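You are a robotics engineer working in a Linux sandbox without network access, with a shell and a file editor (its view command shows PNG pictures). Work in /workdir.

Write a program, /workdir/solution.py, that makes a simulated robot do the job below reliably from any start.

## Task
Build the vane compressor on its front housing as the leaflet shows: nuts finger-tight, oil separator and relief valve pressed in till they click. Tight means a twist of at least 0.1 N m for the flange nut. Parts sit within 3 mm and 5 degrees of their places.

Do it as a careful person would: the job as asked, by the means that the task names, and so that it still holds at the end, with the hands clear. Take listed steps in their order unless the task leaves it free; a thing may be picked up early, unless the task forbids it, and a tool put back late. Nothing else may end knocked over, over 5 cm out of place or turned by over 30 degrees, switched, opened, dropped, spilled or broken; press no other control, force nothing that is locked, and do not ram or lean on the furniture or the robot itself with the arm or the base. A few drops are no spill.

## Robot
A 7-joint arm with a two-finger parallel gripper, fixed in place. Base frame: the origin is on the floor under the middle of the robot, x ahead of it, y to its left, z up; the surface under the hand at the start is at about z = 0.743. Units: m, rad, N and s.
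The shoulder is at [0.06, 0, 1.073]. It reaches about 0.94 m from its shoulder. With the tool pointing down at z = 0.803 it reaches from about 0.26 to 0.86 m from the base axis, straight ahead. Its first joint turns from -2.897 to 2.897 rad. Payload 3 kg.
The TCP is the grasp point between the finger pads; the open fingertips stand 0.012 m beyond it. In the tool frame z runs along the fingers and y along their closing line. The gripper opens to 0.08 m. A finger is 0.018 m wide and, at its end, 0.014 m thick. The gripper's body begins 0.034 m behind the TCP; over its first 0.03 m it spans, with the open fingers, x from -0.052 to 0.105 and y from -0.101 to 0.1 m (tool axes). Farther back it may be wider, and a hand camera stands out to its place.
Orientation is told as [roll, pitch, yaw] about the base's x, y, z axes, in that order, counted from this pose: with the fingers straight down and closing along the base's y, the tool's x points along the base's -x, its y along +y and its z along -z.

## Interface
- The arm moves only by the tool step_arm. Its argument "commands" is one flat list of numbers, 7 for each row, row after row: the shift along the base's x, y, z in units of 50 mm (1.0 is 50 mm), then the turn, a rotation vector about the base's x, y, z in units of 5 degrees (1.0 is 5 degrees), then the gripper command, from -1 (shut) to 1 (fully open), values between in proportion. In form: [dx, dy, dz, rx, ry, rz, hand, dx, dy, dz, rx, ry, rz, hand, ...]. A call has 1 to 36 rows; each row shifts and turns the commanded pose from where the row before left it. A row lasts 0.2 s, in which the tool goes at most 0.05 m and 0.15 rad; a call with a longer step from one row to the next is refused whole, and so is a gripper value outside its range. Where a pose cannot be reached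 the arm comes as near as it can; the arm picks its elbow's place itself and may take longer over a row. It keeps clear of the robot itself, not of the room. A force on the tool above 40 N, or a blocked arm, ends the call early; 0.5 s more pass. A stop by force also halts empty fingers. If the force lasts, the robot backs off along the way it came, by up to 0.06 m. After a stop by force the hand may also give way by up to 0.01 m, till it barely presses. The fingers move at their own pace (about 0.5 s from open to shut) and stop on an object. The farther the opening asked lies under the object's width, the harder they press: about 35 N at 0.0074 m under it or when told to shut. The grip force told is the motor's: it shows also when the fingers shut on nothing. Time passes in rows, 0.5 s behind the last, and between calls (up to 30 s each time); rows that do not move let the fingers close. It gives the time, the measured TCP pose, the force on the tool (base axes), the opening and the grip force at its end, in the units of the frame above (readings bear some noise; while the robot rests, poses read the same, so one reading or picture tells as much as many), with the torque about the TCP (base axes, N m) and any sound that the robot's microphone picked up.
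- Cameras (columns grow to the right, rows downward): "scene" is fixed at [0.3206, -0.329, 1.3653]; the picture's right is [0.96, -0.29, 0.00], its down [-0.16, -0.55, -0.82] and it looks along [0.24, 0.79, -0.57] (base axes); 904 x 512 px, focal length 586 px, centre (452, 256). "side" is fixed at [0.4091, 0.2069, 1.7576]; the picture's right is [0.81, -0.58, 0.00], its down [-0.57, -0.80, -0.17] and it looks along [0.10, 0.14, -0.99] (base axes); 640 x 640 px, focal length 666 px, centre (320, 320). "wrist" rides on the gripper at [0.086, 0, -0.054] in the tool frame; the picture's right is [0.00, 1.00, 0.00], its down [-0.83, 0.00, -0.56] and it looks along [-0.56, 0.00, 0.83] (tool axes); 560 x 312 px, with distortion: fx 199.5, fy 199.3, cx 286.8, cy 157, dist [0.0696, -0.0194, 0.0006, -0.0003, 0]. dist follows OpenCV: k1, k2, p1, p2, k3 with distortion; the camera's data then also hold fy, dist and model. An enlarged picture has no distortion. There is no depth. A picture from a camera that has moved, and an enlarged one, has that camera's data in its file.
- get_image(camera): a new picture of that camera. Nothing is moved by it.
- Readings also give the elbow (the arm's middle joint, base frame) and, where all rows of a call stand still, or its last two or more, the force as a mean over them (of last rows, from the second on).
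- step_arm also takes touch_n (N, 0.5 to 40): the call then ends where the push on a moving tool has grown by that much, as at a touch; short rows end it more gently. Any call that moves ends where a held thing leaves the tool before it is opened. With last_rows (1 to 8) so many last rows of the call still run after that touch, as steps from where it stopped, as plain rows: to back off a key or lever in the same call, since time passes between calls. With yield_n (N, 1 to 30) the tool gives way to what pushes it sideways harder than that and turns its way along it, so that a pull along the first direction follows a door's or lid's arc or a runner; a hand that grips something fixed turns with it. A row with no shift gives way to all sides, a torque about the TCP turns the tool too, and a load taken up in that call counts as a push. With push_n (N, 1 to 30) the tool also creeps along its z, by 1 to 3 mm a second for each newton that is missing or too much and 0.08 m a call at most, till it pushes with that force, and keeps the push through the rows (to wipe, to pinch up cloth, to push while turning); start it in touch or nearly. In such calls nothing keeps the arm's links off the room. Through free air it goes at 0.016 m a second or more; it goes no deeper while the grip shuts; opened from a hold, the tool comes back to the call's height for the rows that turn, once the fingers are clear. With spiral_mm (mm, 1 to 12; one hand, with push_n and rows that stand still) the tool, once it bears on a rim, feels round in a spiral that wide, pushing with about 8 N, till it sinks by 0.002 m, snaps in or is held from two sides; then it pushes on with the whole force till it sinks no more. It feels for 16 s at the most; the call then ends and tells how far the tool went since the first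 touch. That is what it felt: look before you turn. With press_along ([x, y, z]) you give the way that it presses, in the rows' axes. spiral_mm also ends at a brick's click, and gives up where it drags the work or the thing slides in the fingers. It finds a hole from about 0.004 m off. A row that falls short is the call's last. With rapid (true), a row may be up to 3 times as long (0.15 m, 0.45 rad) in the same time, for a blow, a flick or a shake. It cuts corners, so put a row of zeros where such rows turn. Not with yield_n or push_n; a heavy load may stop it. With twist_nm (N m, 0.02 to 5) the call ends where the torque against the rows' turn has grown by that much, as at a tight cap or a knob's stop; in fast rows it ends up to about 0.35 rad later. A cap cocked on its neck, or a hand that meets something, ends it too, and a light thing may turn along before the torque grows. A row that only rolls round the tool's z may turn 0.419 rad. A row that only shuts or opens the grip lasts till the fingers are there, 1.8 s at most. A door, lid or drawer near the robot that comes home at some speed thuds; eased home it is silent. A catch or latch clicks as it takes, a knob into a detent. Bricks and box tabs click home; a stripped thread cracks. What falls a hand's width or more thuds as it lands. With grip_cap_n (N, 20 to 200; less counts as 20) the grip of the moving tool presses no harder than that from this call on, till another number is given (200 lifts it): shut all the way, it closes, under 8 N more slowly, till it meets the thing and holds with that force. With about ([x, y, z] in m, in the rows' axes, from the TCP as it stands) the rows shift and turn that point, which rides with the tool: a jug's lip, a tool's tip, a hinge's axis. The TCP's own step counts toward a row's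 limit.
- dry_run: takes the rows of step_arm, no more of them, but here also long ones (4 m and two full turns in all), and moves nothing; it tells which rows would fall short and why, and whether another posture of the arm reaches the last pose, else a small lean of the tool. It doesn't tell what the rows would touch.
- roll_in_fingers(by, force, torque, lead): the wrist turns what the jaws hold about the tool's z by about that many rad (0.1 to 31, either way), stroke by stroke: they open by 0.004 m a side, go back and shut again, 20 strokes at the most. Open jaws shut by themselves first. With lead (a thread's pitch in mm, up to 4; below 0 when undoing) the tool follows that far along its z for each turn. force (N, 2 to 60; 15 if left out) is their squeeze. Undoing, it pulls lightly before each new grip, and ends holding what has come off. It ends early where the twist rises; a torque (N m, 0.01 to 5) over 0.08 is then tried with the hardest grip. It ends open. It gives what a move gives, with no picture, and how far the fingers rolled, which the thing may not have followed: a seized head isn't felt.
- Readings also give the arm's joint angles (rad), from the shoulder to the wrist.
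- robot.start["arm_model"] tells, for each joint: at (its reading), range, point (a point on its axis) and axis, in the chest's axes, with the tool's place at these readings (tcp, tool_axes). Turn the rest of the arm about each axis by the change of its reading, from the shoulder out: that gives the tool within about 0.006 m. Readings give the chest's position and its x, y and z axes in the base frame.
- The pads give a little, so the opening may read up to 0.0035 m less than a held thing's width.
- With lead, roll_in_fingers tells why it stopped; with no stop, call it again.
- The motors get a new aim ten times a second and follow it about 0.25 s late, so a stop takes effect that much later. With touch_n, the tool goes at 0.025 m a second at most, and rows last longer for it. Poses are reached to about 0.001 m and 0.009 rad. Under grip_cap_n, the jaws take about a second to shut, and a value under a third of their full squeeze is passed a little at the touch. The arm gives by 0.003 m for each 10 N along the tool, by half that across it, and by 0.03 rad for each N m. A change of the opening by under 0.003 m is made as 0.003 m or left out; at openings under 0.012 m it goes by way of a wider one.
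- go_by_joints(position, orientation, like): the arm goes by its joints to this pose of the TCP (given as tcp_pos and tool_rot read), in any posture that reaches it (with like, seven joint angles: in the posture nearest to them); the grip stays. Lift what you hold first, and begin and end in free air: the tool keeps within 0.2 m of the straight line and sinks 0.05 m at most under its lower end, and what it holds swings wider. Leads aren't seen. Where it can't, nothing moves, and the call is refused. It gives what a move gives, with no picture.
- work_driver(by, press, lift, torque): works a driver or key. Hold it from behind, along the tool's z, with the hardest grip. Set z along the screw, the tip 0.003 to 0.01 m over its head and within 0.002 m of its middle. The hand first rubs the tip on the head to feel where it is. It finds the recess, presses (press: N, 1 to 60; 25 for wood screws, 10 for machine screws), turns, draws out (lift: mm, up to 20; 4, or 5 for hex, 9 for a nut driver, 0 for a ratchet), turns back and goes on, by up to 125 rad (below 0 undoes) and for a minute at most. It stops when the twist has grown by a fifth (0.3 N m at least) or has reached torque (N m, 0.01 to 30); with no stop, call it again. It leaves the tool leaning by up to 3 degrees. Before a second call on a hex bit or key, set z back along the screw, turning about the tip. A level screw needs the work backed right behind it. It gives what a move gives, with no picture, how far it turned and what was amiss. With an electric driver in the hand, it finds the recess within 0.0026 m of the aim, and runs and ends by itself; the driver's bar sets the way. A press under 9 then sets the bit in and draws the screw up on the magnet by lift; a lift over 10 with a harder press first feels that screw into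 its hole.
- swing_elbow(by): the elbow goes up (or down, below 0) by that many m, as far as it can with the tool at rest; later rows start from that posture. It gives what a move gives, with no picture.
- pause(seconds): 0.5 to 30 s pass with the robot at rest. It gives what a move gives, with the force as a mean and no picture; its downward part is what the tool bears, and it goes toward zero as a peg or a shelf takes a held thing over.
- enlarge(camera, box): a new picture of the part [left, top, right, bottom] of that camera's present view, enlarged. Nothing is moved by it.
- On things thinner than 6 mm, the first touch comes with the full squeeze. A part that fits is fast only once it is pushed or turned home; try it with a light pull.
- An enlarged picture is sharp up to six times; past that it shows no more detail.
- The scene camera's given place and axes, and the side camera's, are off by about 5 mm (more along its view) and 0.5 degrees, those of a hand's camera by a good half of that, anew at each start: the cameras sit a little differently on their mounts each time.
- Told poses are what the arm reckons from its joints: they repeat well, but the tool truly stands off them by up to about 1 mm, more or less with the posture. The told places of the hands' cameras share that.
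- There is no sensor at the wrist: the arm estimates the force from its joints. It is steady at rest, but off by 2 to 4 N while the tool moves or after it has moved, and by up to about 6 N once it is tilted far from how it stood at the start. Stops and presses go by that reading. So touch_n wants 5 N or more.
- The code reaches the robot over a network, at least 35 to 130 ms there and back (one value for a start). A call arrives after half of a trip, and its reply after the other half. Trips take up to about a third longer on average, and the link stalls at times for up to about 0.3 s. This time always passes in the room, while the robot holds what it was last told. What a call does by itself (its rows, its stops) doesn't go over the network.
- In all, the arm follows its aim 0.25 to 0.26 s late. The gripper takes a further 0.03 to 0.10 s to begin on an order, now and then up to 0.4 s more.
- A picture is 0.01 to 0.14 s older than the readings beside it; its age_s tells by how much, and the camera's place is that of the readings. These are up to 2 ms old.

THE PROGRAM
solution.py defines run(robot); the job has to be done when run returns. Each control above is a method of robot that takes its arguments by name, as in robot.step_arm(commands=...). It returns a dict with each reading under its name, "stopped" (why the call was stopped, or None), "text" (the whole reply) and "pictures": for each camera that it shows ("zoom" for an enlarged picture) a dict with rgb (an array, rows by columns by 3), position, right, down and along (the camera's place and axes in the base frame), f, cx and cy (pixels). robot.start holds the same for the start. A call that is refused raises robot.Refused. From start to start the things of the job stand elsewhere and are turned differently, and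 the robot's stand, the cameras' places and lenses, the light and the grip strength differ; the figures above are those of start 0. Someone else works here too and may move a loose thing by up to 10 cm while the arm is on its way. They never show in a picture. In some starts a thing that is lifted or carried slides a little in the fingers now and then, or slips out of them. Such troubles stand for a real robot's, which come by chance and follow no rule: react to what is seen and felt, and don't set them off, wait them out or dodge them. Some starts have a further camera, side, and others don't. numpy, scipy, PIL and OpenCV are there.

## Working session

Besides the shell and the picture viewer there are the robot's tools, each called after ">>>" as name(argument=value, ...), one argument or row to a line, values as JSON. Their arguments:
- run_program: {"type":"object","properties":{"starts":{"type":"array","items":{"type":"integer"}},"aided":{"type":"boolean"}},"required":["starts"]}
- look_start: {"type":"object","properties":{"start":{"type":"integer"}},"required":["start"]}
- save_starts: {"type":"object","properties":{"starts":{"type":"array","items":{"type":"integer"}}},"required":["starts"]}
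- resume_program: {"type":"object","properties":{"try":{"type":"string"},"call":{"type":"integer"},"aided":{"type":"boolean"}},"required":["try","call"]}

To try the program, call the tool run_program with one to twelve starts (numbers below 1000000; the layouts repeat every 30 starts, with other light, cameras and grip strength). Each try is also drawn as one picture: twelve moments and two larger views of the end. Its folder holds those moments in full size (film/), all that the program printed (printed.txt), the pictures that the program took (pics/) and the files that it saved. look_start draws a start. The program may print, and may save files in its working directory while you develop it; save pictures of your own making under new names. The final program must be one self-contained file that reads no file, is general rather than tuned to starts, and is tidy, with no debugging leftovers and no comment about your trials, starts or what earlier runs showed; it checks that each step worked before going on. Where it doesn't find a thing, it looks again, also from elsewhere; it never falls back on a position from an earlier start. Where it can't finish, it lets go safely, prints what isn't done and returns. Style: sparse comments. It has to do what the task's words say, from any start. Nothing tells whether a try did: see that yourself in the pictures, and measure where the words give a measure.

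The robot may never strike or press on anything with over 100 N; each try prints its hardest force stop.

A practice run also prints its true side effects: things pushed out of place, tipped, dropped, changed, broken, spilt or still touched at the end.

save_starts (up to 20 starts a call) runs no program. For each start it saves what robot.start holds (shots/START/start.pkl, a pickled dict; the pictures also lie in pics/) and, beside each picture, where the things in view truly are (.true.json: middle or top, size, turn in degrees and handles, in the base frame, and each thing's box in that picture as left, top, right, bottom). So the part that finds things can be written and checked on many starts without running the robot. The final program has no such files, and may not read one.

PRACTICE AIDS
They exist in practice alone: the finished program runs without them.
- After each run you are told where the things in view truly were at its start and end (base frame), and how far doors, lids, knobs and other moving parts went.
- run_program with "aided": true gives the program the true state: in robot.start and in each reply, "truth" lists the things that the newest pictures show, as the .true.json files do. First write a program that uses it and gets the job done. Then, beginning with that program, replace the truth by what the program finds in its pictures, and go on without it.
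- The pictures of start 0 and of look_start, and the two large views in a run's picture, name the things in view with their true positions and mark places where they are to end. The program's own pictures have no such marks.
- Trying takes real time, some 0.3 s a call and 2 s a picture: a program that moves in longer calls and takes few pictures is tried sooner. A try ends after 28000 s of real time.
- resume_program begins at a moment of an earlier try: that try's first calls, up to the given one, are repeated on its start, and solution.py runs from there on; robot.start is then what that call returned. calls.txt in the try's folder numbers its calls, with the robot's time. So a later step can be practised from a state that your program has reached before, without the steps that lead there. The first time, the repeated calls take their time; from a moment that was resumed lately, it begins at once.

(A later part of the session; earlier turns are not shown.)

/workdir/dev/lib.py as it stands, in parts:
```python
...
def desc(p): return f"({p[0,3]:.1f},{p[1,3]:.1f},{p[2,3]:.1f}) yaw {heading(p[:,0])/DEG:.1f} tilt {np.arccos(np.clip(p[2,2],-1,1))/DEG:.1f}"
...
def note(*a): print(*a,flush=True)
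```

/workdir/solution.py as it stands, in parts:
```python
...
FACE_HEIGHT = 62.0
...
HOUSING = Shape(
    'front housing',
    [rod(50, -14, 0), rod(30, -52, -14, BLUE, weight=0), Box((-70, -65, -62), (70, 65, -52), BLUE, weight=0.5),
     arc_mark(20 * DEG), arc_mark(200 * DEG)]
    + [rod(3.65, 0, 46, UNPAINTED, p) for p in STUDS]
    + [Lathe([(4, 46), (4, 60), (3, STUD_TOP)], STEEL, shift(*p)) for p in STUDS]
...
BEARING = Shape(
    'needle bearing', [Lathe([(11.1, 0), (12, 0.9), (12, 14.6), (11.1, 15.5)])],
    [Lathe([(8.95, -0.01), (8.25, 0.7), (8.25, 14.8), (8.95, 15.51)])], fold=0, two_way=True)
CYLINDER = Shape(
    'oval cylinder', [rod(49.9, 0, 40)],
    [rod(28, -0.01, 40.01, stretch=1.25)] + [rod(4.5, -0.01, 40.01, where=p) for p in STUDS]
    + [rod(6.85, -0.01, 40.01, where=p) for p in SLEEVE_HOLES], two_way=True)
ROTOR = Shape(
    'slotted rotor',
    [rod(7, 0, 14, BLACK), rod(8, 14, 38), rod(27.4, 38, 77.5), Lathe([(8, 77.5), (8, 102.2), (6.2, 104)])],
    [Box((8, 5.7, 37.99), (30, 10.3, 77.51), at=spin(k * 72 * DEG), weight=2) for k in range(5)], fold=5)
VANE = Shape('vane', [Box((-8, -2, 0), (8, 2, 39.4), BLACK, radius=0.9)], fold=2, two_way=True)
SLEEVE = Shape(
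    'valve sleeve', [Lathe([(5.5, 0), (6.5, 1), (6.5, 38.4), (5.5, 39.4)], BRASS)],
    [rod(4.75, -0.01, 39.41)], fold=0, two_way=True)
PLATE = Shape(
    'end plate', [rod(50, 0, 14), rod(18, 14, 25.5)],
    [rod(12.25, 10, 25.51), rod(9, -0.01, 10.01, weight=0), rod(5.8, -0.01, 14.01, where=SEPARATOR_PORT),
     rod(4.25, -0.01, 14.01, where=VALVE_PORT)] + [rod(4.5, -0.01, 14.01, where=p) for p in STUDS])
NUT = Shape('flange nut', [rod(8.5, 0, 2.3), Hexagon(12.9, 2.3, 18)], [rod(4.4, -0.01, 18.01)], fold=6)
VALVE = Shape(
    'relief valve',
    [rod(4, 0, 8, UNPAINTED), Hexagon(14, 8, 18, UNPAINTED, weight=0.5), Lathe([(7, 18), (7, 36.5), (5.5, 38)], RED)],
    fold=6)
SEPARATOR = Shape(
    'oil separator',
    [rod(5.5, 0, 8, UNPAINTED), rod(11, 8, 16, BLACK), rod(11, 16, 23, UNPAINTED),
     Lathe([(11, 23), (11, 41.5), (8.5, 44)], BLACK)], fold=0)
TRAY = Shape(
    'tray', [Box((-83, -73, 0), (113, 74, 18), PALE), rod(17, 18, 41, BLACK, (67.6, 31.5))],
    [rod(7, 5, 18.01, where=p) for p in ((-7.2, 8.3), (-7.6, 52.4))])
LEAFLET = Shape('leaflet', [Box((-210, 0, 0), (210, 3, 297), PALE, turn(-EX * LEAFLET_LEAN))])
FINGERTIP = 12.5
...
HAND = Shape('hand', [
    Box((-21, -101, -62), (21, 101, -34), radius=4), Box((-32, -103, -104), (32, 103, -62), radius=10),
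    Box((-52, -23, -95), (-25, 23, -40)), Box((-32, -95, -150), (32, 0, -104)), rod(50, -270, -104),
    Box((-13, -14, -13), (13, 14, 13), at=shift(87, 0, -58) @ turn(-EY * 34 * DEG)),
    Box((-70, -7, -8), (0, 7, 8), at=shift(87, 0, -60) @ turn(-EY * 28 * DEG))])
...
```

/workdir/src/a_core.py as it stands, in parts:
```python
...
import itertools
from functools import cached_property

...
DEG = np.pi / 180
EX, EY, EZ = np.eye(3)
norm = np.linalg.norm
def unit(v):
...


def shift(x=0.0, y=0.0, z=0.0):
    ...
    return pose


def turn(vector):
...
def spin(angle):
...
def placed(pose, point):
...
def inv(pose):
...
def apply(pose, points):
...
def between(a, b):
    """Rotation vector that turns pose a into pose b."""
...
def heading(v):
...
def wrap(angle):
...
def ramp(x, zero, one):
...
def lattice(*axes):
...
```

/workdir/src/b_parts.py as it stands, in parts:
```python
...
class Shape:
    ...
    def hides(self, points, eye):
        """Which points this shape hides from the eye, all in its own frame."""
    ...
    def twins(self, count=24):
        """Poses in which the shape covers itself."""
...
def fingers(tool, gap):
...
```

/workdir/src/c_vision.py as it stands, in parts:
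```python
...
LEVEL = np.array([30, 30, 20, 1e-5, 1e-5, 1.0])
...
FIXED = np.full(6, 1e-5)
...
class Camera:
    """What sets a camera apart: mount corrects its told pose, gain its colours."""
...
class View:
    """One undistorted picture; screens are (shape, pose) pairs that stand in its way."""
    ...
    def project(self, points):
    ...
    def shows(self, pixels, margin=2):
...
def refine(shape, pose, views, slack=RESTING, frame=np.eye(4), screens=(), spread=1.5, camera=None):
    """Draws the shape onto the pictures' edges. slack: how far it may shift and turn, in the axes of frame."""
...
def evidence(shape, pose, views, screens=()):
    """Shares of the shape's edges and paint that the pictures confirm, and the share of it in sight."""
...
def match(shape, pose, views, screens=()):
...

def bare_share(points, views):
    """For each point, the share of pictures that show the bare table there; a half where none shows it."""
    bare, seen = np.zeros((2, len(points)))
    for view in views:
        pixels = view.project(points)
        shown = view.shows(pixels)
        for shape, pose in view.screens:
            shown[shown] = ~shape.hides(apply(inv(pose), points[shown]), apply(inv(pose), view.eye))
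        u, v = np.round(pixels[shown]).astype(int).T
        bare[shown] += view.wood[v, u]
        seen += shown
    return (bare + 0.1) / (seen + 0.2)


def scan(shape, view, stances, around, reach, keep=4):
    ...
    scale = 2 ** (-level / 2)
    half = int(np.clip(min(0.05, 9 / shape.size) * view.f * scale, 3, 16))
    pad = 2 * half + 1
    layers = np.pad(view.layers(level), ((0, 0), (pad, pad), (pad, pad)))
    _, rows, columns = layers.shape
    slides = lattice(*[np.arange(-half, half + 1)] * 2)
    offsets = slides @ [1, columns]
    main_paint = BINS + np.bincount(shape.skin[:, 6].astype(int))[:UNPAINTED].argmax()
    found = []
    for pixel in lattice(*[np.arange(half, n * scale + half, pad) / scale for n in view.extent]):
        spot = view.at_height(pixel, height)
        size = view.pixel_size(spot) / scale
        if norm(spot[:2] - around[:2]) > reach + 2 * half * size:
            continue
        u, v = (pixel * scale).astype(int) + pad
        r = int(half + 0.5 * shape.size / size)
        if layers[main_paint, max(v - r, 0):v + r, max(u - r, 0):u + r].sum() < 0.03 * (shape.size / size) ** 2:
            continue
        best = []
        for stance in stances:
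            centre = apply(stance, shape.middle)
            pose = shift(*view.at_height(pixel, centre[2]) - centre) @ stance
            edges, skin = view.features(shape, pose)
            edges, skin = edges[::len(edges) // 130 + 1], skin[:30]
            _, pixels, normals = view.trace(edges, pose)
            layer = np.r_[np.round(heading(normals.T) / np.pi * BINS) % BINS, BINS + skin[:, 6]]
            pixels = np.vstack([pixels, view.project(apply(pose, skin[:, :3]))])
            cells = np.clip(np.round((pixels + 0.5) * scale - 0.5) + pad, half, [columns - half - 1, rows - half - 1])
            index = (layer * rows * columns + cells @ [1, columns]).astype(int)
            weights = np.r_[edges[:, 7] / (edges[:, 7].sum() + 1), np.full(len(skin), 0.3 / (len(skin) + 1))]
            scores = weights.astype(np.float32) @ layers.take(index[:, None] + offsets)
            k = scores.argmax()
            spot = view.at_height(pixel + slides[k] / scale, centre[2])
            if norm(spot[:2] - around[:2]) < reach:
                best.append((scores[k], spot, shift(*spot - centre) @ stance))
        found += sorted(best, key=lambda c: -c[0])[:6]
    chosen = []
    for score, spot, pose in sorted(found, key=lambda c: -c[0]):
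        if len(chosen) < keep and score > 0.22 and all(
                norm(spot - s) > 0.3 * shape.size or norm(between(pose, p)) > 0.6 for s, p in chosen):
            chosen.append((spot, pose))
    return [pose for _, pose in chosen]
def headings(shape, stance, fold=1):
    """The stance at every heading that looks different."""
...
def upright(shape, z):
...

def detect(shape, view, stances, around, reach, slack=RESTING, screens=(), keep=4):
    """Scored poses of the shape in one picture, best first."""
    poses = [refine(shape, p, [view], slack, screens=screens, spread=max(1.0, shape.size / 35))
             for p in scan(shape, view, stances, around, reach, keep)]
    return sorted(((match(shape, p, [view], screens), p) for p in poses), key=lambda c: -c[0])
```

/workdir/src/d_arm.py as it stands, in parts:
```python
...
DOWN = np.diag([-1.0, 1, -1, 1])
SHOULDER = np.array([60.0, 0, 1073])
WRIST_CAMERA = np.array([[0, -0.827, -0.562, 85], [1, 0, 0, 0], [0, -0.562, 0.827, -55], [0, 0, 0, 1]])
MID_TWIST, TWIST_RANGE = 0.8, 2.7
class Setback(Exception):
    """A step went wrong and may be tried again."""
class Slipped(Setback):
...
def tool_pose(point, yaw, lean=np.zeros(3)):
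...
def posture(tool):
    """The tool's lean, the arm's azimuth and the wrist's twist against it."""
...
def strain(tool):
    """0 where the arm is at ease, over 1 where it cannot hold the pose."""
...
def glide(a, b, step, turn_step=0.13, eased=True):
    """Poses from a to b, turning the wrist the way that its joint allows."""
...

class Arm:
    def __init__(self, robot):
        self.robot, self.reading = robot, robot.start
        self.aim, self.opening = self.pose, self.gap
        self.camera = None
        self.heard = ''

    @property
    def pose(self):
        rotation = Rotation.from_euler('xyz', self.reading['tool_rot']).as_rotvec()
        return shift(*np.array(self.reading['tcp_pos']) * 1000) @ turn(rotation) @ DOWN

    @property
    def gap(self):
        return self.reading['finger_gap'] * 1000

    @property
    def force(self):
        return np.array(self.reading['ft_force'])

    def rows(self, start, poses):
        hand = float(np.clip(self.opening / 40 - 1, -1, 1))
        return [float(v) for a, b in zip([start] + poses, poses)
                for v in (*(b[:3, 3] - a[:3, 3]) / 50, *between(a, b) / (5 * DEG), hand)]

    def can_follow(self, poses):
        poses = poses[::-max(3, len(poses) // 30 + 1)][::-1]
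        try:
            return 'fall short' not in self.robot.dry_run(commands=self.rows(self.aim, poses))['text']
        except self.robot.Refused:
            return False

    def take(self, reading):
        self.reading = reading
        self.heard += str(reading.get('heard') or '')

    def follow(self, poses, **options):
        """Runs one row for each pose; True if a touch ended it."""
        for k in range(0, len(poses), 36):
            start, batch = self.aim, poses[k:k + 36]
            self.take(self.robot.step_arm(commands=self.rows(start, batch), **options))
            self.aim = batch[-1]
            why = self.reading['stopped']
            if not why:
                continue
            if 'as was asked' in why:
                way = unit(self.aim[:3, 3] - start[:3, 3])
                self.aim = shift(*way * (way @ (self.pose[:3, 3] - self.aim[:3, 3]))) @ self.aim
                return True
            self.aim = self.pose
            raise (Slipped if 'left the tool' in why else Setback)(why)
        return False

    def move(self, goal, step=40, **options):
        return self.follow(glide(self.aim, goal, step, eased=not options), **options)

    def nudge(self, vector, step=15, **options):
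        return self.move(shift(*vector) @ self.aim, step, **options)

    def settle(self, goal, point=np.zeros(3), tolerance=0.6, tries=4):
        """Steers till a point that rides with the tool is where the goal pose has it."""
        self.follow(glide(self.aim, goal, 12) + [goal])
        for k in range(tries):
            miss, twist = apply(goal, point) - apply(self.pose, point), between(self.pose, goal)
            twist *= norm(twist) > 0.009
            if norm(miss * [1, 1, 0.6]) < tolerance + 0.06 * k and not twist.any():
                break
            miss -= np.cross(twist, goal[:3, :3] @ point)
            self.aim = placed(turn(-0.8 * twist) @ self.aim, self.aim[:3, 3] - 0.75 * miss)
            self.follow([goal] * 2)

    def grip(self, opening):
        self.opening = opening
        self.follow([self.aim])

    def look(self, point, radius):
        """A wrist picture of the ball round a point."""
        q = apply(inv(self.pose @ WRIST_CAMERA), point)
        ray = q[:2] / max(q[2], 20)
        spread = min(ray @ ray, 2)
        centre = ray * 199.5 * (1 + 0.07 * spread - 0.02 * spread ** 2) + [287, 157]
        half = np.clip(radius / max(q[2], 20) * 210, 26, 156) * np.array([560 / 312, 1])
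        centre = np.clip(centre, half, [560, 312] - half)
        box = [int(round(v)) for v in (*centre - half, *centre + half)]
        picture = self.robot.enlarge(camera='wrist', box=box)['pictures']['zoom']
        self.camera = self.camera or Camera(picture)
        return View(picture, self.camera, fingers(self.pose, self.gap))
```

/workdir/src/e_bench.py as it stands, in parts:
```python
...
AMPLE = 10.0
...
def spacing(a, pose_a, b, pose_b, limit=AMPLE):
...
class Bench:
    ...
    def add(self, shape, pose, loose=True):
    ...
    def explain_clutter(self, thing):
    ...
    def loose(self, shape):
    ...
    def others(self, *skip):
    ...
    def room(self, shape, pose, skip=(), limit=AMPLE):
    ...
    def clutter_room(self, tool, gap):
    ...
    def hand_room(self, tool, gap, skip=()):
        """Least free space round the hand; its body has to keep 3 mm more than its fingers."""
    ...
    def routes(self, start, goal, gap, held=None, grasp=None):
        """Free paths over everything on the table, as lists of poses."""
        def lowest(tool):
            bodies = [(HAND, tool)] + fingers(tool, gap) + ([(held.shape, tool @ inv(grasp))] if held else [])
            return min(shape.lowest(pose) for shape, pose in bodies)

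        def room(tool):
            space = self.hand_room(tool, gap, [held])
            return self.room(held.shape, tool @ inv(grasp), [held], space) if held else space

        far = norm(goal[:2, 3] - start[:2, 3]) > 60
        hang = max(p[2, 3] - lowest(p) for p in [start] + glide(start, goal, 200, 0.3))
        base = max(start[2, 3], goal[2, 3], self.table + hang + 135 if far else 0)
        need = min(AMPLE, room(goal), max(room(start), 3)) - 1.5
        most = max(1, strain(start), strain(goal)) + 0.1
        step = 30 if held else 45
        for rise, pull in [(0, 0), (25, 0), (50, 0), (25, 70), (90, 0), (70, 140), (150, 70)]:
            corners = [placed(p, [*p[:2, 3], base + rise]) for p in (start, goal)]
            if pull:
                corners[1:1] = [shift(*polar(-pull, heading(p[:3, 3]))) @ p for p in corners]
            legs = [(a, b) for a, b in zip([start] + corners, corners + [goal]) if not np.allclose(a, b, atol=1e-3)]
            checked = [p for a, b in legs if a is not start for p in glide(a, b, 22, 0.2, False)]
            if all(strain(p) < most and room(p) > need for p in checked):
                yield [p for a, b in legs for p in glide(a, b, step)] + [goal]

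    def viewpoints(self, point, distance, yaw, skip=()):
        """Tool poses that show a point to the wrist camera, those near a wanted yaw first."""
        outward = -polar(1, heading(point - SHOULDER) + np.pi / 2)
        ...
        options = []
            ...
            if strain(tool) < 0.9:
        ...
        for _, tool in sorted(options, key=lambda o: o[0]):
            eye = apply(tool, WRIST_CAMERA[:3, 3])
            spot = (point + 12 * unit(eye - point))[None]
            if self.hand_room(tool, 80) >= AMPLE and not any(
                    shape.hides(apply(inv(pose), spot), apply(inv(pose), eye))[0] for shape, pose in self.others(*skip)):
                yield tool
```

```bash
cd /workdir && python3 - <<'E'
p='src/c_vision.py'; s=open(p).read()
s=s.replace('''    found = []
    for pixel in lattice''','''    stances = [s for k in range(4) for s in stances[k::4]]
    found = []
    for pixel in lattice''')
s=s.replace('''        best = []
        for stance in stances:
            centre''','''        best, top = [], 0
        for count, stance in enumerate(stances):
            if count > 3 + len(stances) / 4 and top < 0.3:
                break
            centre''')
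s=s.replace('''            k = scores.argmax()
''','''            k = scores.argmax()
            top = max(top, scores[k])
''')
s=s.replace('''def detect(shape, view, stances, around, reach, slack=RESTING, screens=(), keep=4):''','''def best_of(scored):
    return max(scored, key=lambda c: c[0], default=(0, None))


def detect(shape, view, stances, around, reach, slack=RESTING, screens=(), keep=4):''')
open(p,'w').write(s)

p='src/a_core.py'; s=open(p).read()
s=s.replace("from functools import cached_property","from collections import namedtuple\nfrom functools import cache, cached_property")
s+='''

def tilt(pose):
    return np.arccos(np.clip(pose[2, 2], -1, 1))


def about(point, rotation):
    return shift(*point) @ turn(rotation) @ shift(*-point)
'''
open(p,'w').write(s)

p='src/d_arm.py'; s=open(p).read()
i=s.index('class Arm:')
s=s[:i]+'''class Arm:
    """The robot's moves. aim is the commanded pose; grasp is the tool's pose in the frame of the held thing."""

    def __init__(self, robot, bench):
        self.robot, self.bench, self.reading = robot, bench, robot.start
        self.aim, self.opening = self.pose, self.gap
        self.camera = self.held = self.grasp = None
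        self.held_gap = 0.0
        self.heard = ''

    @property
    def pose(self):
        rotation = Rotation.from_euler('xyz', self.reading['tool_rot']).as_rotvec()
        return shift(*np.array(self.reading['tcp_pos']) * 1000) @ turn(rotation) @ DOWN

    @property
    def gap(self):
        return self.reading['finger_gap'] * 1000

    @property
    def force(self):
        return np.array(self.reading['ft_force'])

    @property
    def load_pose(self):
        return self.pose @ inv(self.grasp)

    def rows(self, start, poses):
        hand = float(np.clip(self.opening / 40 - 1, -1, 1))
        return [float(v) for a, b in zip([start] + poses, poses)
                for v in (*(b[:3, 3] - a[:3, 3]) / 50, *between(a, b) / (5 * DEG), hand)]

    def can_follow(self, poses):
        if all(strain(p) < 0.2 and norm(posture(p)[0]) < 0.2 for p in poses):
            return True
        try:
            reply = self.robot.dry_run(commands=self.rows(self.aim, poses[::-max(2, len(poses) // 30 + 1)][::-1]))
        except self.robot.Refused:
            note('dry run refused')  #DBG
            return False
        if 'would fall short' in reply: note('dry', reply['text'][:200], desc(poses[-1]), np.array(posture(poses[-1])[0]), posture(poses[-1])[1:], strain(poses[-1]))  #DBG
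        return 'would fall short' not in reply

    def take(self, reading):
        self.reading = reading
        self.heard += str(reading.get('heard') or '')
        if reading.get('heard'): note('heard', reading['heard'])  #DBG

    def follow(self, poses, **options):
        """Runs one row for each pose; True if a touch ended it."""
        for k in range(0, len(poses), 36):
            start, batch = self.aim, poses[k:k + 36]
            self.take(self.robot.step_arm(commands=self.rows(start, batch), **options))
            why = self.reading['stopped'] or ''
            touched = 'as was asked' in why
            if touched:
                way = unit(batch[-1][:3, 3] - start[:3, 3])
                self.aim = shift(*way * (way @ (self.pose[:3, 3] - batch[-1][:3, 3]))) @ batch[-1]
            else:
                self.aim = self.pose if why else batch[-1]
            if self.held and ('left the tool' in why or self.gap < 0.4 * self.held_gap):
                raise Slipped(f'the {self.held.shape.name} slipped out of the fingers')
            if touched:
                return True
            if why:
                raise Setback(why)
        return False

    def move(self, goal, step=40, **options):
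        return self.follow(glide(self.aim, goal, step, eased=not options), **options)

    def nudge(self, vector, step=15, **options):
        return self.move(shift(*vector) @ self.aim, step, **options)

    def travel(self, goal, opening=None):
        """Goes up, across and down to the goal; the fingers take the new opening once they are up."""
        opening = self.opening if opening is None else opening
        for ascent, rest in self.bench.routes(self.aim, goal, self.gap if self.held else opening, self.held, self.grasp):
            if self.can_follow(ascent + rest):
                if opening != self.opening:
                    self.follow(ascent)
                    self.opening, ascent = opening, []
                self.follow(ascent + rest)
                if norm(self.pose[:3, 3] - goal[:3, 3]) > 3 or norm(between(self.pose, goal)) > 0.02:
                    note('off course', (self.pose - goal)[:3, 3], between(self.pose, goal))  #DBG
                    self.aim = self.pose
                    self.move(goal, 15)
                return
        raise Setback('no free way for the arm')

    def settle(self, goal, point=np.zeros(3), tolerance=0.6, tries=4):
        """Steers till a point that rides with the tool is where the goal pose has it."""
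        self.follow(glide(self.aim, goal, 12) + [goal])
        for k in range(tries):
            miss, twist = apply(goal, point) - apply(self.pose, point), between(self.pose, goal)
            twist *= norm(twist) > 0.009
            if norm(miss * [1, 1, 0.6]) < tolerance + 0.06 * k and not twist.any():
                break
            miss -= np.cross(twist, goal[:3, :3] @ point)
            self.aim = placed(turn(-0.8 * twist) @ self.aim, self.aim[:3, 3] - 0.75 * miss)
            self.follow([goal] * 2)
        note('  settled', k, apply(self.pose, point) - apply(goal, point), between(goal, self.pose) * 100)  #DBG

    def press(self, force):
        """Pushes down in small steps, giving way sideways; returns the tool's height under the full force."""
        rest, top = self.force, self.pose[2, 3]
        for _ in range(24):
            load = self.force - rest * [1, 1, 0]
            note('  press', round(self.pose[2, 3] - top, 1), self.force, round(self.gap, 1))  #DBG
            if load[2] > force or self.pose[2, 3] < top - 45:
                break
            sideways = np.clip(load * [0.12, 0.12, 0], -1, 1)
            step = shift(*sideways - EZ * np.clip((force + 2 - load[2]) / 4, 1, 3.5)) @ self.aim
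            self.follow([step] * 2)
        bottom = self.pose
        self.move(placed(self.aim, bottom[:3, 3]), 4)
        return bottom[2, 3]

    def grip(self, opening):
        self.opening = opening
        self.follow([self.aim])

    def roll(self, **options):
        self.held = None
        self.take(self.robot.roll_in_fingers(**options))
        self.aim, self.opening = self.pose, self.gap
        note('roll', options, self.reading['text'])  #DBG
        return self.reading['text']

    def look(self, point, radius):
        """A wrist picture of the ball round a point."""
        q = apply(inv(self.pose @ WRIST_CAMERA), point)
        ray = q[:2] / max(q[2], 20)
        spread = min(ray @ ray, 2)
        centre = ray * 199.5 * (1 + 0.07 * spread - 0.02 * spread ** 2) + [287, 157]
        half = np.clip(radius / max(q[2], 20) * 210, 26, 156) * np.array([560 / 312, 1])
        centre = np.clip(centre, half, [560, 312] - half)
        box = [int(round(v)) for v in (*centre - half, *centre + half)]
        picture = self.robot.enlarge(camera='wrist', box=box)['pictures']['zoom']
        self.camera = self.camera or Camera(picture)
        return View(picture, self.camera, fingers(self.pose, self.gap))
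'''
open(p,'w').write(s)

p='src/e_bench.py'; s=open(p).read()
s=s.replace('''        """Free paths over everything on the table, as lists of poses."""''','''        """Free paths over everything on the table, as the poses of the way up and those of the rest."""''')
s=s.replace('''                yield [p for a, b in legs for p in glide(a, b, step)] + [goal]''','''                yield ([p for a, b in legs if a is start for p in glide(a, b, step)],
                       [p for a, b in legs if a is not start for p in glide(a, b, step)] + [goal])''')
s=s.replace('''            eye = apply(tool, WRIST_CAMERA[:3, 3])
            spot = (point + 12 * unit(eye - point))[None]
            if self.hand_room(tool, 80) >= AMPLE and not any(
                    shape.hides(apply(inv(pose), spot), apply(inv(pose), eye))[0] for shape, pose in self.others(*skip)):
                yield tool
''','''            if (self.hand_room(tool, 80) >= AMPLE and self.clutter_room(tool, 80) > 20
                    and self.in_sight(point, tool, skip)):
                yield tool

    def in_sight(self, point, tool, skip=()):
        eye = apply(tool, WRIST_CAMERA[:3, 3])
        spot = (point + 12 * unit(eye - point))[None]
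        return not any(shape.hides(apply(inv(pose), spot), apply(inv(pose), eye))[0] for shape, pose in self.others(*skip))
''')
open(p,'w').write(s)
E
cat > src/f_survey.py <<'E'


# ---------------------------------------------------------------- survey

SCATTERED = {PLATE: 1, CYLINDER: 1, ROTOR: 1, BEARING: 2, NUT: 4, SLEEVE: 2}
RACKED = {VANE: [(-57, 26 * k, 5) for k in range(-2, 3)], VALVE: [(-7, -44, 10)], SEPARATOR: [(55, -43.5, 10)]}
SWEEP = [(x, y) for k, x in enumerate((-300, -110, 80, 270, 450)) for y in (-240, -80, 70)[::1 if k % 2 else -1]]
CLUTTER_HEIGHT = 105
ON_SIDE, ON_HEAD = turn(EY * 90 * DEG), turn(EY * np.pi)
# Ways in which a part can lie, each with the number of headings that look alike.
FALLEN = {
    BEARING: [(ON_SIDE, 2)],
    SLEEVE: [(ON_SIDE, 2)],
    VANE: [(turn(EX * 90 * DEG), 2), (ON_SIDE, 2)],
    NUT: [(turn(EY * 97 * DEG) @ spin(30 * DEG), 1), (ON_HEAD, 6)],
    VALVE: [(ON_SIDE @ spin(30 * DEG), 1), (ON_HEAD, 6)],
    SEPARATOR: [(ON_SIDE, 1), (ON_HEAD, 0)],
    ROTOR: [(ON_SIDE @ spin(k * 24 * DEG), 1) for k in range(3)]}


def resting_stances(shape, height):
    return [stance for pose, fold in [(np.eye(4), shape.fold)] + FALLEN.get(shape, [])
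            for stance in headings(shape, shift(z=height - shape.lowest(pose)) @ pose, fold)]


class Survey:
    """Finds things with the cameras and enters them in the bench."""

    def __init__(self, arm, bench):
        self.arm, self.bench = arm, bench
        self.housing = self.tray = None
        self.views = []

    def on_table(self, x, y):
        return apply(self.housing.pose, [x, y, -FACE_HEIGHT])

    def stand_over(self, point, distance, swerve=0.0, skip=()):
        yaw = heading(self.housing.pose[:3, 1]) + swerve
        for tool in itertools.islice(self.bench.viewpoints(point, distance, yaw, skip), 4):
            try:
                self.arm.travel(tool, 80)
                return True
            except Setback:
                continue
        return False

    def watch(self, point, radius, skip=(), distance=150):
        """Pictures of a point from ever other sides, beginning where the arm is if that shows it well."""
        sides = []
        for swerve in (None, 0, 1.6, -1.6, 3.1):
            if swerve is not None:
                side = heading(self.housing.pose[:3, 1]) + swerve
                if any(abs(wrap(side - s)) < 0.8 for s in sides) or not self.stand_over(point, distance, swerve, skip):
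                    continue
            camera = self.arm.pose @ WRIST_CAMERA
            ray = point - camera[:3, 3]
            if swerve is not None or (0.6 < norm(ray) / distance < 1.4 and unit(ray)[2] < -0.6
                                      and unit(ray) @ camera[:3, 2] > 0.88 and self.bench.in_sight(point, self.arm.pose, skip)):
                sides.append(heading(-self.arm.pose[:3, 0]))
                yield self.arm.look(point, radius)

    def overviews(self):
        """Pictures of the fixed cameras, the later ones with the arm out of their way."""
        pictures = self.arm.robot.start['pictures']
        for rise in (0, 60, 60):
            if rise:
                self.arm.move(shift(z=rise) @ spin(0.4) @ self.arm.aim)
            for name in ('scene', 'side'):
                if name in pictures:
                    picture = self.arm.robot.get_image(camera=name)['pictures'][name] if rise else pictures[name]
                    yield View(picture, Camera(picture))

    def take_stock(self):
        for scene in self.overviews():
            stances = upright(HOUSING, self.bench.table + FACE_HEIGHT)
            score, seen = best_of(detect(HOUSING, scene, stances, SHOULDER, 900, LEVEL))
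            note('housing', round(score, 2), seen is not None and desc(seen))  #DBG
            if score > 0.4 and self.calibrate(seen):
                break
        else:
            raise Setback('the front housing is not in sight')
        scene.told = shift(*self.housing.pose[:3, 3] - seen[:3, 3]) @ scene.told
        refine(HOUSING, self.housing.pose, [scene], FIXED, spread=3, camera=scene.camera)
        candidates, close, sure = [], [], []
        for point, view in self.sweep(0):
            close.append(view)
            self.views += [view, self.arm.look(point, 900)]
            for shape in [s for s in SCATTERED if s not in sure]:
                found = detect(shape, view, upright(shape, self.bench.table), point, 150)
                candidates += [(shape, pose) for score, pose in found if score > 0.35]
                if SCATTERED[shape] == 1 and best_of(found)[0] > 0.72:
                    sure.append(shape)
        self.bench.things = [self.housing]
        self.enter_fixtures(scene)
        self.enter_parts(candidates, close)
        self.enter_clutter()

    def calibrate(self, pose):
        """Measures the housing from all round and by touch, and with it the wrist camera's mount."""
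        arm, bench = self.arm, self.bench
        bench.things = []
        self.housing = bench.add(HOUSING, pose, False)
        bench.add(LEAFLET, pose @ shift(0, 140, -FACE_HEIGHT), False)
        bench.table = pose[2, 3] - FACE_HEIGHT
        views = []
        for swerve, lean, distance in [(0, (0, 0), 200), (-95, (0, 0), 150), (-45, (0, -0.35), 150), (0, (0.4, 0), 160),
                                       (45, (0, 0.35), 150), (175, (0, 0), 150), (100, (0, 0), 150), (20, (0, 0), 320)]:
            target = apply(WRIST_CAMERA, distance * unit(np.array([0, -0.1, 1])))
            middle = apply(pose, 20 * EZ)
            for outward in (0, 0.1, 0.2, 0.3, 0.45):
                tool = tool_pose(middle, heading(pose[:3, 1]) + swerve * DEG, pose[:3, :2] @ np.add(lean, [outward, 0]))
                tool = tool @ shift(*-target)
                while min(s.lowest(p) for s, p in fingers(tool, 80) + [(HAND, tool)]) < bench.table + 135:
                    tool = tool @ shift(*-5 * unit(target - WRIST_CAMERA[:3, 3]))
                if strain(tool) < 0.9 and bench.hand_room(tool, 80) >= AMPLE:
                    try:
                        arm.travel(tool, 80)
                    except Setback:
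                        continue
                    views.append(arm.look(middle, 70))
                    break
            if len(views) == 1:
                stances = [shift(z=pose[2, 3] + z) @ spin(heading(pose[:3, 0]) + a + half)
                           for z, a, half in lattice(np.arange(-10, 11, 5), [-0.05, 0, 0.05], [0, np.pi])]
                score, pose = best_of(detect(HOUSING, views[0], stances, pose[:3, 3], 45, LEVEL))
                note('housing close', round(score, 2))  #DBG
                if score < 0.4:
                    return False
                self.housing.pose, bench.table = pose, pose[2, 3] - FACE_HEIGHT
        for spread in (4, 2, 1):
            pose = refine(HOUSING, pose, views, LEVEL, spread=spread, camera=arm.camera)
        note('calibrated', desc(pose), arm.camera.mount[:3, 3], between(np.eye(4), arm.camera.mount) * 100, np.array([match(HOUSING, pose, [v]) for v in views]))  #DBG
        if match(HOUSING, pose, views) < 0.45:
            return False
        self.housing.pose = pose
        arm.travel(tool_pose(apply(pose, (FINGERTIP + 30) * EZ), heading(pose[:3, 1])), 0)
        views.append(arm.look(apply(pose, 10 * EZ), 60))
        arm.nudge(-24 * EZ)
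        if arm.nudge(-12 * EZ, 1.2, touch_n=6):
            pose = placed(pose, [*pose[:2, 3], arm.press(4) - FINGERTIP])
        for spread in (2, 1, 0.6):
            pose = refine(HOUSING, pose, views, spread=spread, camera=arm.camera)
        note('touched', desc(pose), arm.camera.mount[:3, 3], between(np.eye(4), arm.camera.mount) * 100, np.array([match(HOUSING, pose, [v]) for v in views]))  #DBG
        note('   per view', np.array([(refine(HOUSING, pose, [v], LEVEL, spread=.7) - pose)[:3, 3] for v in views]).ravel().round(1))  #DBG
        self.housing.pose, bench.table = pose, pose[2, 3] - FACE_HEIGHT
        return True

    def sweep(self, swerve, offset=(0, 0)):
        for spot in SWEEP:
            point = self.on_table(*np.add(spot, offset))
            if self.stand_over(point, 290, swerve, self.bench.things):
                yield point, self.arm.look(point, 110)

    def enter_fixtures(self, scene):
        housing, table = self.housing.pose, self.bench.table
        facing = [shift(z=table) @ spin(heading(housing[:3, 0]) + a * DEG) for a in range(-12, 13, 2)]
        self.enter_fixture(LEAFLET, scene, facing, self.on_table(0, 230), 250, lattice(np.arange(-200, 201, 10), [12], [0]))
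        footprint = lattice(*[np.arange(-65, 66, 13)] * 2, [0])
        self.tray = self.enter_fixture(TRAY, scene, upright(TRAY, table), housing[:3, 3], 450, footprint)
        for shape, places in RACKED.items():
            for place in places:
                self.bench.add(shape, self.tray.pose @ shift(*place))

    def enter_fixture(self, shape, scene, stances, around, reach, footprint):
        screens, scored = self.bench.others(), []
        for view in [scene] + self.views[1::2]:
            for _, pose in detect(shape, view, stances, around, reach, keep=6)[:3]:
                for spread in (10, 3):
                    pose = refine(shape, pose, self.views, screens=screens, spread=spread)
                covered = 1 - bare_share(apply(pose, footprint), self.views).mean()
                scored.append((match(shape, pose, self.views, screens) * covered ** 2, pose))
            score, pose = best_of(scored)
            note(shape.name, [round(float(s), 2) for s, _ in scored], pose is not None and desc(inv(self.housing.pose) @ pose))  #DBG
            if score > 0.35:
                return self.bench.add(shape, pose, False)
        raise Setback(f'the {shape.name} is not in sight')

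    def is_free(self, shape, pose):
        return self.bench.room(shape, shift(z=3) @ pose) > -1

    def enter_parts(self, candidates, views):
        """Enters the best-confirmed of the (shape, pose) candidates, large parts first."""
        for large in (True, False):
            scored, screens = [], self.bench.others()
            for shape, pose in candidates:
                if (shape.size > 60) == large and self.is_free(shape, pose):
                    showing = [v for v in views if v.shows(v.project(apply(pose, shape.middle)), 10)]
                    fits = [(refine(shape, pose, [v], screens=screens), [v], screens) for v in showing]
                    sight = np.array([evidence(shape, *fit)[2] for fit in fits])
                    score = sight @ [match(shape, *fit) for fit in fits] / max(sight.sum(), 0.6)
                    scored.append((score, shape, refine(shape, pose, showing, screens=screens)))
            for score, shape, pose in sorted(scored, key=lambda c: -c[0]):
                if score > 0.3 and self.is_free(shape, pose): note('   ', shape.name, round(score, 2), desc(inv(self.housing.pose) @ pose), len(self.bench.loose(shape)) < SCATTERED[shape])  #DBG
                if score > 0.4 and len(self.bench.loose(shape)) < SCATTERED[shape] and self.is_free(shape, pose):
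                    self.bench.add(shape, pose)

    def enter_clutter(self):
        """Takes whatever else covers the table for as tall as a bottle."""
        ground = apply(self.housing.pose, lattice(np.arange(-500, 560, 7), np.arange(-400, 180, 7), [6 - FACE_HEIGHT]))
        feet = ground[bare_share(ground, self.views) < 0.3]
        feet = feet[bare_share(feet, self.views, self.bench.others()) < 0.3]
        self.bench.clutter = (feet[:, None] + np.linspace(0, CLUTTER_HEIGHT - 6, 6)[:, None] * EZ).reshape(-1, 3)
        for thing in self.bench.things:
            self.bench.explain_clutter(thing)

    def supports(self):
        """Tops on which a fallen part can lie, as (height, middle, radius)."""
        housing = self.housing.pose[:3, 3]
        fitted = [t.shape for t in self.bench.things if not t.loose]
        deck = housing[2] + 40 * (CYLINDER in fitted) + 14 * (PLATE in fitted)
        return [(self.bench.table, housing, 2000), (self.bench.table + TRAY_TOP, self.tray.centre, 125),
                (self.bench.table + 10, housing, 95), (deck, housing, 52)]

    def suspects(self, shape, view, point, reach):
        screens, found = self.bench.others(), []
        for height, middle, radius in self.supports():
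            if norm((middle - point)[:2]) < radius + reach:
                area = (point, reach) if reach < radius else (middle, radius)
                found += detect(shape, view, resting_stances(shape, height), *area, screens=screens, keep=10)
        for place in RACKED.get(shape, []):
            pose = refine(shape, self.tray.pose @ shift(*place), [view], screens=screens)
            found.append((match(shape, pose, [view], screens), pose))
        return sorted((c for c in found if c[0] > 0.33 and self.bench.room(shape, shift(z=5) @ c[1]) > -1
                       and self.bench.room(shape, c[1]) < 4 and evidence(shape, c[1], [view], screens)[2] > 0.4),
                      key=lambda c: -c[0])

    def confirm(self, shape, pose):
        """Looks closely at a suspected part from two sides; its pose, or None."""
        screens, views = self.bench.others(), []
        suspect = self.bench.add(shape, pose)
        for view in itertools.islice(self.watch(suspect.centre, shape.radius + 12, [suspect], 130 + shape.size), 2):
            views.append(view)
            fits = [refine(shape, pose, views, slack, screens=screens, spread=spread)
                    for slack in (RESTING, LOOSE) for spread in (1, 3)]
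            score, pose = best_of((match(shape, p, views, screens) - 0.04 * (k > 1), p) for k, p in enumerate(fits))
            note('  confirm', shape.name, np.array([match(shape, p, views, screens) for p in fits]), desc(inv(self.housing.pose) @ pose)); show(view, [(shape, pose)], screens, f'confirm {score:.2f}')  #DBG
            if score < 0.3:
                break
        self.bench.things.remove(suspect)
        return pose if views and score > 0.43 and self.is_free(shape, pose) else None

    def search(self, shape, looks, reach):
        refuted = []
        for point, view in looks:
            suspects = self.suspects(shape, view, point, reach)
            note('  suspects', [(round(float(s), 2), desc(inv(self.housing.pose) @ p)) for s, p in suspects[:4]]); show(view, [(shape, p) for _, p in suspects[:3]], (), 'search')  #DBG
            for score, pose in suspects[:2]:
                middle = apply(pose, shape.middle)
                if all(norm(middle - spot) > 15 or score > earlier + 0.08 for earlier, spot in refuted):
                    pose = self.confirm(shape, pose)
                    if pose is not None:
                        return self.bench.add(shape, pose)
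                    refuted.append((score, middle))
        return None

    def search_near(self, shape, point):
        point = np.array([*point[:2], self.bench.table])
        looks = ((point, view) for view in itertools.islice(self.watch(point, 120, self.bench.things, 270), 3))
        return self.search(shape, looks, 150)

    def search_everywhere(self, shape):
        return self.search(shape, itertools.chain(self.sweep(0), self.sweep(1.6, (-95, -70)), self.sweep(-1.2, (-95, 60))), 160)
E
python3 - <<'E'
p='/workdir/src/c_vision.py'; s=open(p).read()
s=s.replace("def bare_share(points, views):","def bare_share(points, views, screens=()):").replace("        for shape, pose in view.screens:\n            shown","        for shape, pose in view.screens + list(screens):\n            shown")
open(p,'w').write(s)
E
cat > /workdir/src/g_plan.py <<'E'


# ---------------------------------------------------------------- grasps

PAD_HALF = 8.8
MOST_LEAN = 48 * DEG
STEEP = (0, 10, 20, 30, 45)
ANY_PITCH = STEEP + (55, 65, 90, 135, 155, 180)
Grasp = namedtuple('Grasp', 'cost pose width')
Plan = namedtuple('Plan', 'cost grasp tool opening seat')


def pinches(width, span, floors, at=np.eye(4), breadth=0.0, overhangs=(), pitches=ANY_PITCH, cost=0.0):
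    """Grasps that close along y on a strip that runs along z.

    floors: how near the pads come to the part's far end; overhangs: how far they reach past the strip's middle.
    """
    strip = lattice(np.linspace(-0.4, 0.4, 3) * breadth, [0], np.arange(*span, 0.5))
    for pitch in sorted({sign * p * DEG for p in pitches for sign in (1, -1)}):
        extent = PAD_HALF * (abs(np.cos(pitch)) + abs(np.sin(pitch)))
        offsets = [0] + [sign * (extent - o) for o in overhangs for sign in (1, -1) if o < extent]
        for offset, floor in itertools.product(offsets, floors):
            height = floor + extent if abs(pitch) < 2 else span[1] - floor - extent
            pad = shift(offset, 0, height) @ turn(EY * pitch) @ DOWN
            contact = (abs(apply(inv(pad), strip)) < PAD_HALF).all(1).sum() / 6
            if contact > 2:
                weakness = 0.07 * max(12 - contact, 0) + 2 / contact + 0.04 * abs(offset)
                yield Grasp(cost + abs(pitch) + weakness, at @ pad @ shift(z=PAD_HALF - FINGERTIP), width)


@cache
def grasps(shape):
    walls = [(16.8, spin(a) @ shift(y=41.5) @ spin(b)) for a in (np.pi / 2, -np.pi / 2) for b in (0, np.pi)]
    walls += [(22.8, spin(a) @ shift(y=38.5) @ spin(b)) for a in (0, np.pi) for b in (0, np.pi)]
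    families = {
        BEARING: [pinches(24, (1, 14.6), (1.5, 4.5), overhangs=(10,))],
        CYLINDER: [pinches(width, (0, 40), (21, 26), at, pitches=STEEP, cost=width / 60) for width, at in walls],
        ROTOR: [pinches(16, (78, 102), (81, 85), spin(k * 14.4 * DEG), pitches=STEEP + (65, 90)) for k in range(5)],
        VANE: [pinches(4, (1, 38.5), (12, 23, 27), breadth=14, overhangs=(6.5,)),
               pinches(16, (1, 38.5), (12, 18), spin(np.pi / 2), 2.2, (1.5,), cost=0.5)],
        SLEEVE: [pinches(13, (1, 38.4), (12, 18, 24), overhangs=(5.3,))],
        PLATE: [pinches(36, (14, 25.5), (15.5,), spin(k * 15 * DEG), pitches=STEEP) for k in range(24)],
        NUT: [pinches(13, (2.5, 18), (1.5, 7), breadth=7, overhangs=(5.8,)),
              pinches(14.9, (2.5, 18), (1.5, 7), spin(30 * DEG), overhangs=(5.8,), cost=1)],
        VALVE: [pinches(14, (18, 36.5), (12, 21, 28), spin(k * 15 * DEG), overhangs=(5.8,)) for k in range(4)],
        SEPARATOR: [pinches(22, (8, 41.5), (14, 21, 28), overhangs=(9.5,))]}
    return sorted(itertools.chain(*families[shape]), key=lambda g: g.cost)


class Seat:
    """Where a part goes, in its host's frame.

    mouth: the height over the seat at which the part begins to enter; depths: how far it is led in before
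    it is let go, the deepest first; guide: the thing by which the camera finds the seat.
    """

    def __init__(self, shape, host, local, mouth, depths, guide=None):
        self.shape, self.host, self.local = shape, host, local
        self.mouth, self.depths, self.guide = mouth, depths, guide or host

    @property
    def pose(self):
        return self.host.pose @ self.local

    def placements(self, grasp):
        """(cost, pose) pairs in which the part can be let go."""
        if self.shape is NUT and (tilt(grasp @ DOWN) > 3 * DEG or abs(grasp[0, 3]) + abs(grasp[1, 3]) > 2.5
                                  or np.cos(6 * heading(grasp[:3, 0])) < 0):
            return []
        return [(0.03 * (self.depths[0] - depth), shift(z=self.mouth - depth) @ self.pose @ twin)
                for depth in self.depths for twin in self.shape.twins()]


class Spot:
    """A free place on the table, where a part is set down to be taken anew."""
    mouth, guide = 0, None

    def __init__(self, shape, point):
        self.shape, self.point = shape, point

    def placements(self, grasp):
        rocks = {BEARING: (0, 12, 24), NUT: (0, 10, 20), VANE: (), VALVE: (), SEPARATOR: ()}.get(self.shape, (0,))
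        stances = [(angle * DEG, spin(k * 15 * DEG) @ turn(grasp[:3, 1] * sign * angle * DEG))
                   for angle in rocks for sign in (1, -1) for k in range(24)]
        if self.shape in FALLEN:
            for angle, sign, way in lattice((90, 115) if self.shape is NUT else (90,), (1, -1), (90, 135, 180)):
                lying = turn(grasp[:3, 1] * sign * angle * DEG)
                stances.append((2 + angle * DEG, spin(heading(self.point) + way * DEG - heading(lying[:3, 2])) @ lying))
        return [(cost, shift(*self.point - apply(s, self.shape.middle) * [1, 1, 0] - EZ * self.shape.lowest(s)) @ s)
                for cost, s in stances]


class Planner:
    def __init__(self, arm, bench):
        self.arm, self.bench = arm, bench

    def crowding(self, tool, gap, part):
        """The cost of what stands close to the hand; infinite if the hand has no room."""
        rooms = []
        for rise, least in ((0, 0.2), (3, 1.2), (9, 1.2), (25, 1.2)):
            rooms.append(self.bench.hand_room(shift(z=rise) @ tool, gap, [part]))
            if rooms[-1] < least:
                return np.inf
        clutter = self.bench.clutter_room(tool, gap)
        return 0.6 * ramp(rooms[1], 3.5, 1.2) + 0.4 * ramp(rooms[2], 9, 2) + 1.5 * ramp(clutter, 25, 5) + 4 * (clutter < 3)

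    def easiest(self, options, gaps, part):
        """Of (cost, tool) options and (cost, gap) openings the best that the arm can take, as (cost, tool, gap)."""
        ranked, now = [], sum(posture(self.arm.aim)[1:])
        for cost, tool in options:
            if -tool[2, 2] > np.cos(MOST_LEAN) and abs(tool[2, 1]) < 0.55 and strain(tool) < 0.95:
                lean, azimuth, twist = posture(tool)
                effort = max(strain(tool), strain(shift(z=50) @ tool))
                ranked.append((cost + 0.5 * norm(lean) + 1.2 * effort ** 2 + abs(tool[2, 1])
                               + 0.04 * abs(azimuth + twist - now) + 0.01 * (twist - MID_TWIST) ** 2, tool))
        best = np.inf, None, None
        for cost, tool in sorted(ranked, key=lambda r: r[0]):
            for extra, gap in gaps:
                if cost + extra < best[0]:
                    total = cost + extra + self.crowding(tool, gap, part)
                    if total < best[0] and not self.arm.fails_at(tool):
                        best = total, tool, gap
        return best

    def release_pose(self, part, grasp, width, seat):
        options = [(cost, pose @ grasp) for cost, pose in seat.placements(grasp)]
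        return self.easiest(options, [(0, width + 7), (0.15, width + 3.5)], part)

    def choose(self, part, seat):
        shape, pose, best = part.shape, part.pose, None
        if shape.fold == 0 and tilt(pose) > 0.2:
            pose = pose @ spin(np.arctan2(pose[2, 1], pose[2, 0]))
        for grasp in grasps(shape):
            if best and grasp.cost > (best.cost + best.grasp.cost) / 2:
                break
            if not any(-(p @ grasp.pose)[2, 2] > np.cos(MOST_LEAN) for _, p in seat.placements(grasp.pose)):
                continue
            gaps = [(0, grasp.width + 14), (0.15, grasp.width + 8), (0.6, grasp.width + 4.5)]
            options = [(0, pose @ twin @ grasp.pose) for twin in shape.twins()]
            taking, tool, gap = self.easiest(options, gaps, part)
            bodies = [(HAND, grasp.pose)] + fingers(grasp.pose, grasp.width + 2.5)
            if tool is None or any(spacing(*body, shape, np.eye(4)) < 0 for body in bodies):
                continue
            cost = grasp.cost + taking + self.release_pose(part, grasp.pose, grasp.width, seat)[0]
            if cost < (best.cost if best else np.inf):
                best = Plan(cost, grasp, tool, gap, seat)
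        return best

    def plan(self, part, seats):
        """How to take a part for the first of the seats that it can be brought to."""
        for seat in seats:
            for _ in range(12):
                plan = self.choose(part, seat)
                if not plan:
                    break
                release = self.release_pose(part, plan.grasp.pose, plan.grasp.width, seat)[1]
                if self.arm.reaches(plan.tool) and self.arm.reaches(release):
                    return plan
        raise Setback(f'the fingers cannot get at the {part.shape.name}')
E
python3 - <<'E'
p='/workdir/src/d_arm.py'; s=open(p).read()
s=s.replace('''    def take(self, reading):''','''    def reaches(self, tool):
        if not self.can_follow(glide(self.aim, shift(z=40) @ tool, 40, 0.2, False) + [tool]):
            self.out_of_reach.append(tool)
        return not self.fails_at(tool)

    def fails_at(self, tool):
        return any(norm(tool[:3, 3] - p[:3, 3]) < 30 and norm(between(tool, p)) < 0.15 for p in self.out_of_reach)

    def take(self, reading):''')
s=s.replace("        self.heard = ''\n","        self.heard = ''\n        self.out_of_reach = []\n")
open(p,'w').write(s)
E
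```

```text
(no output)
```

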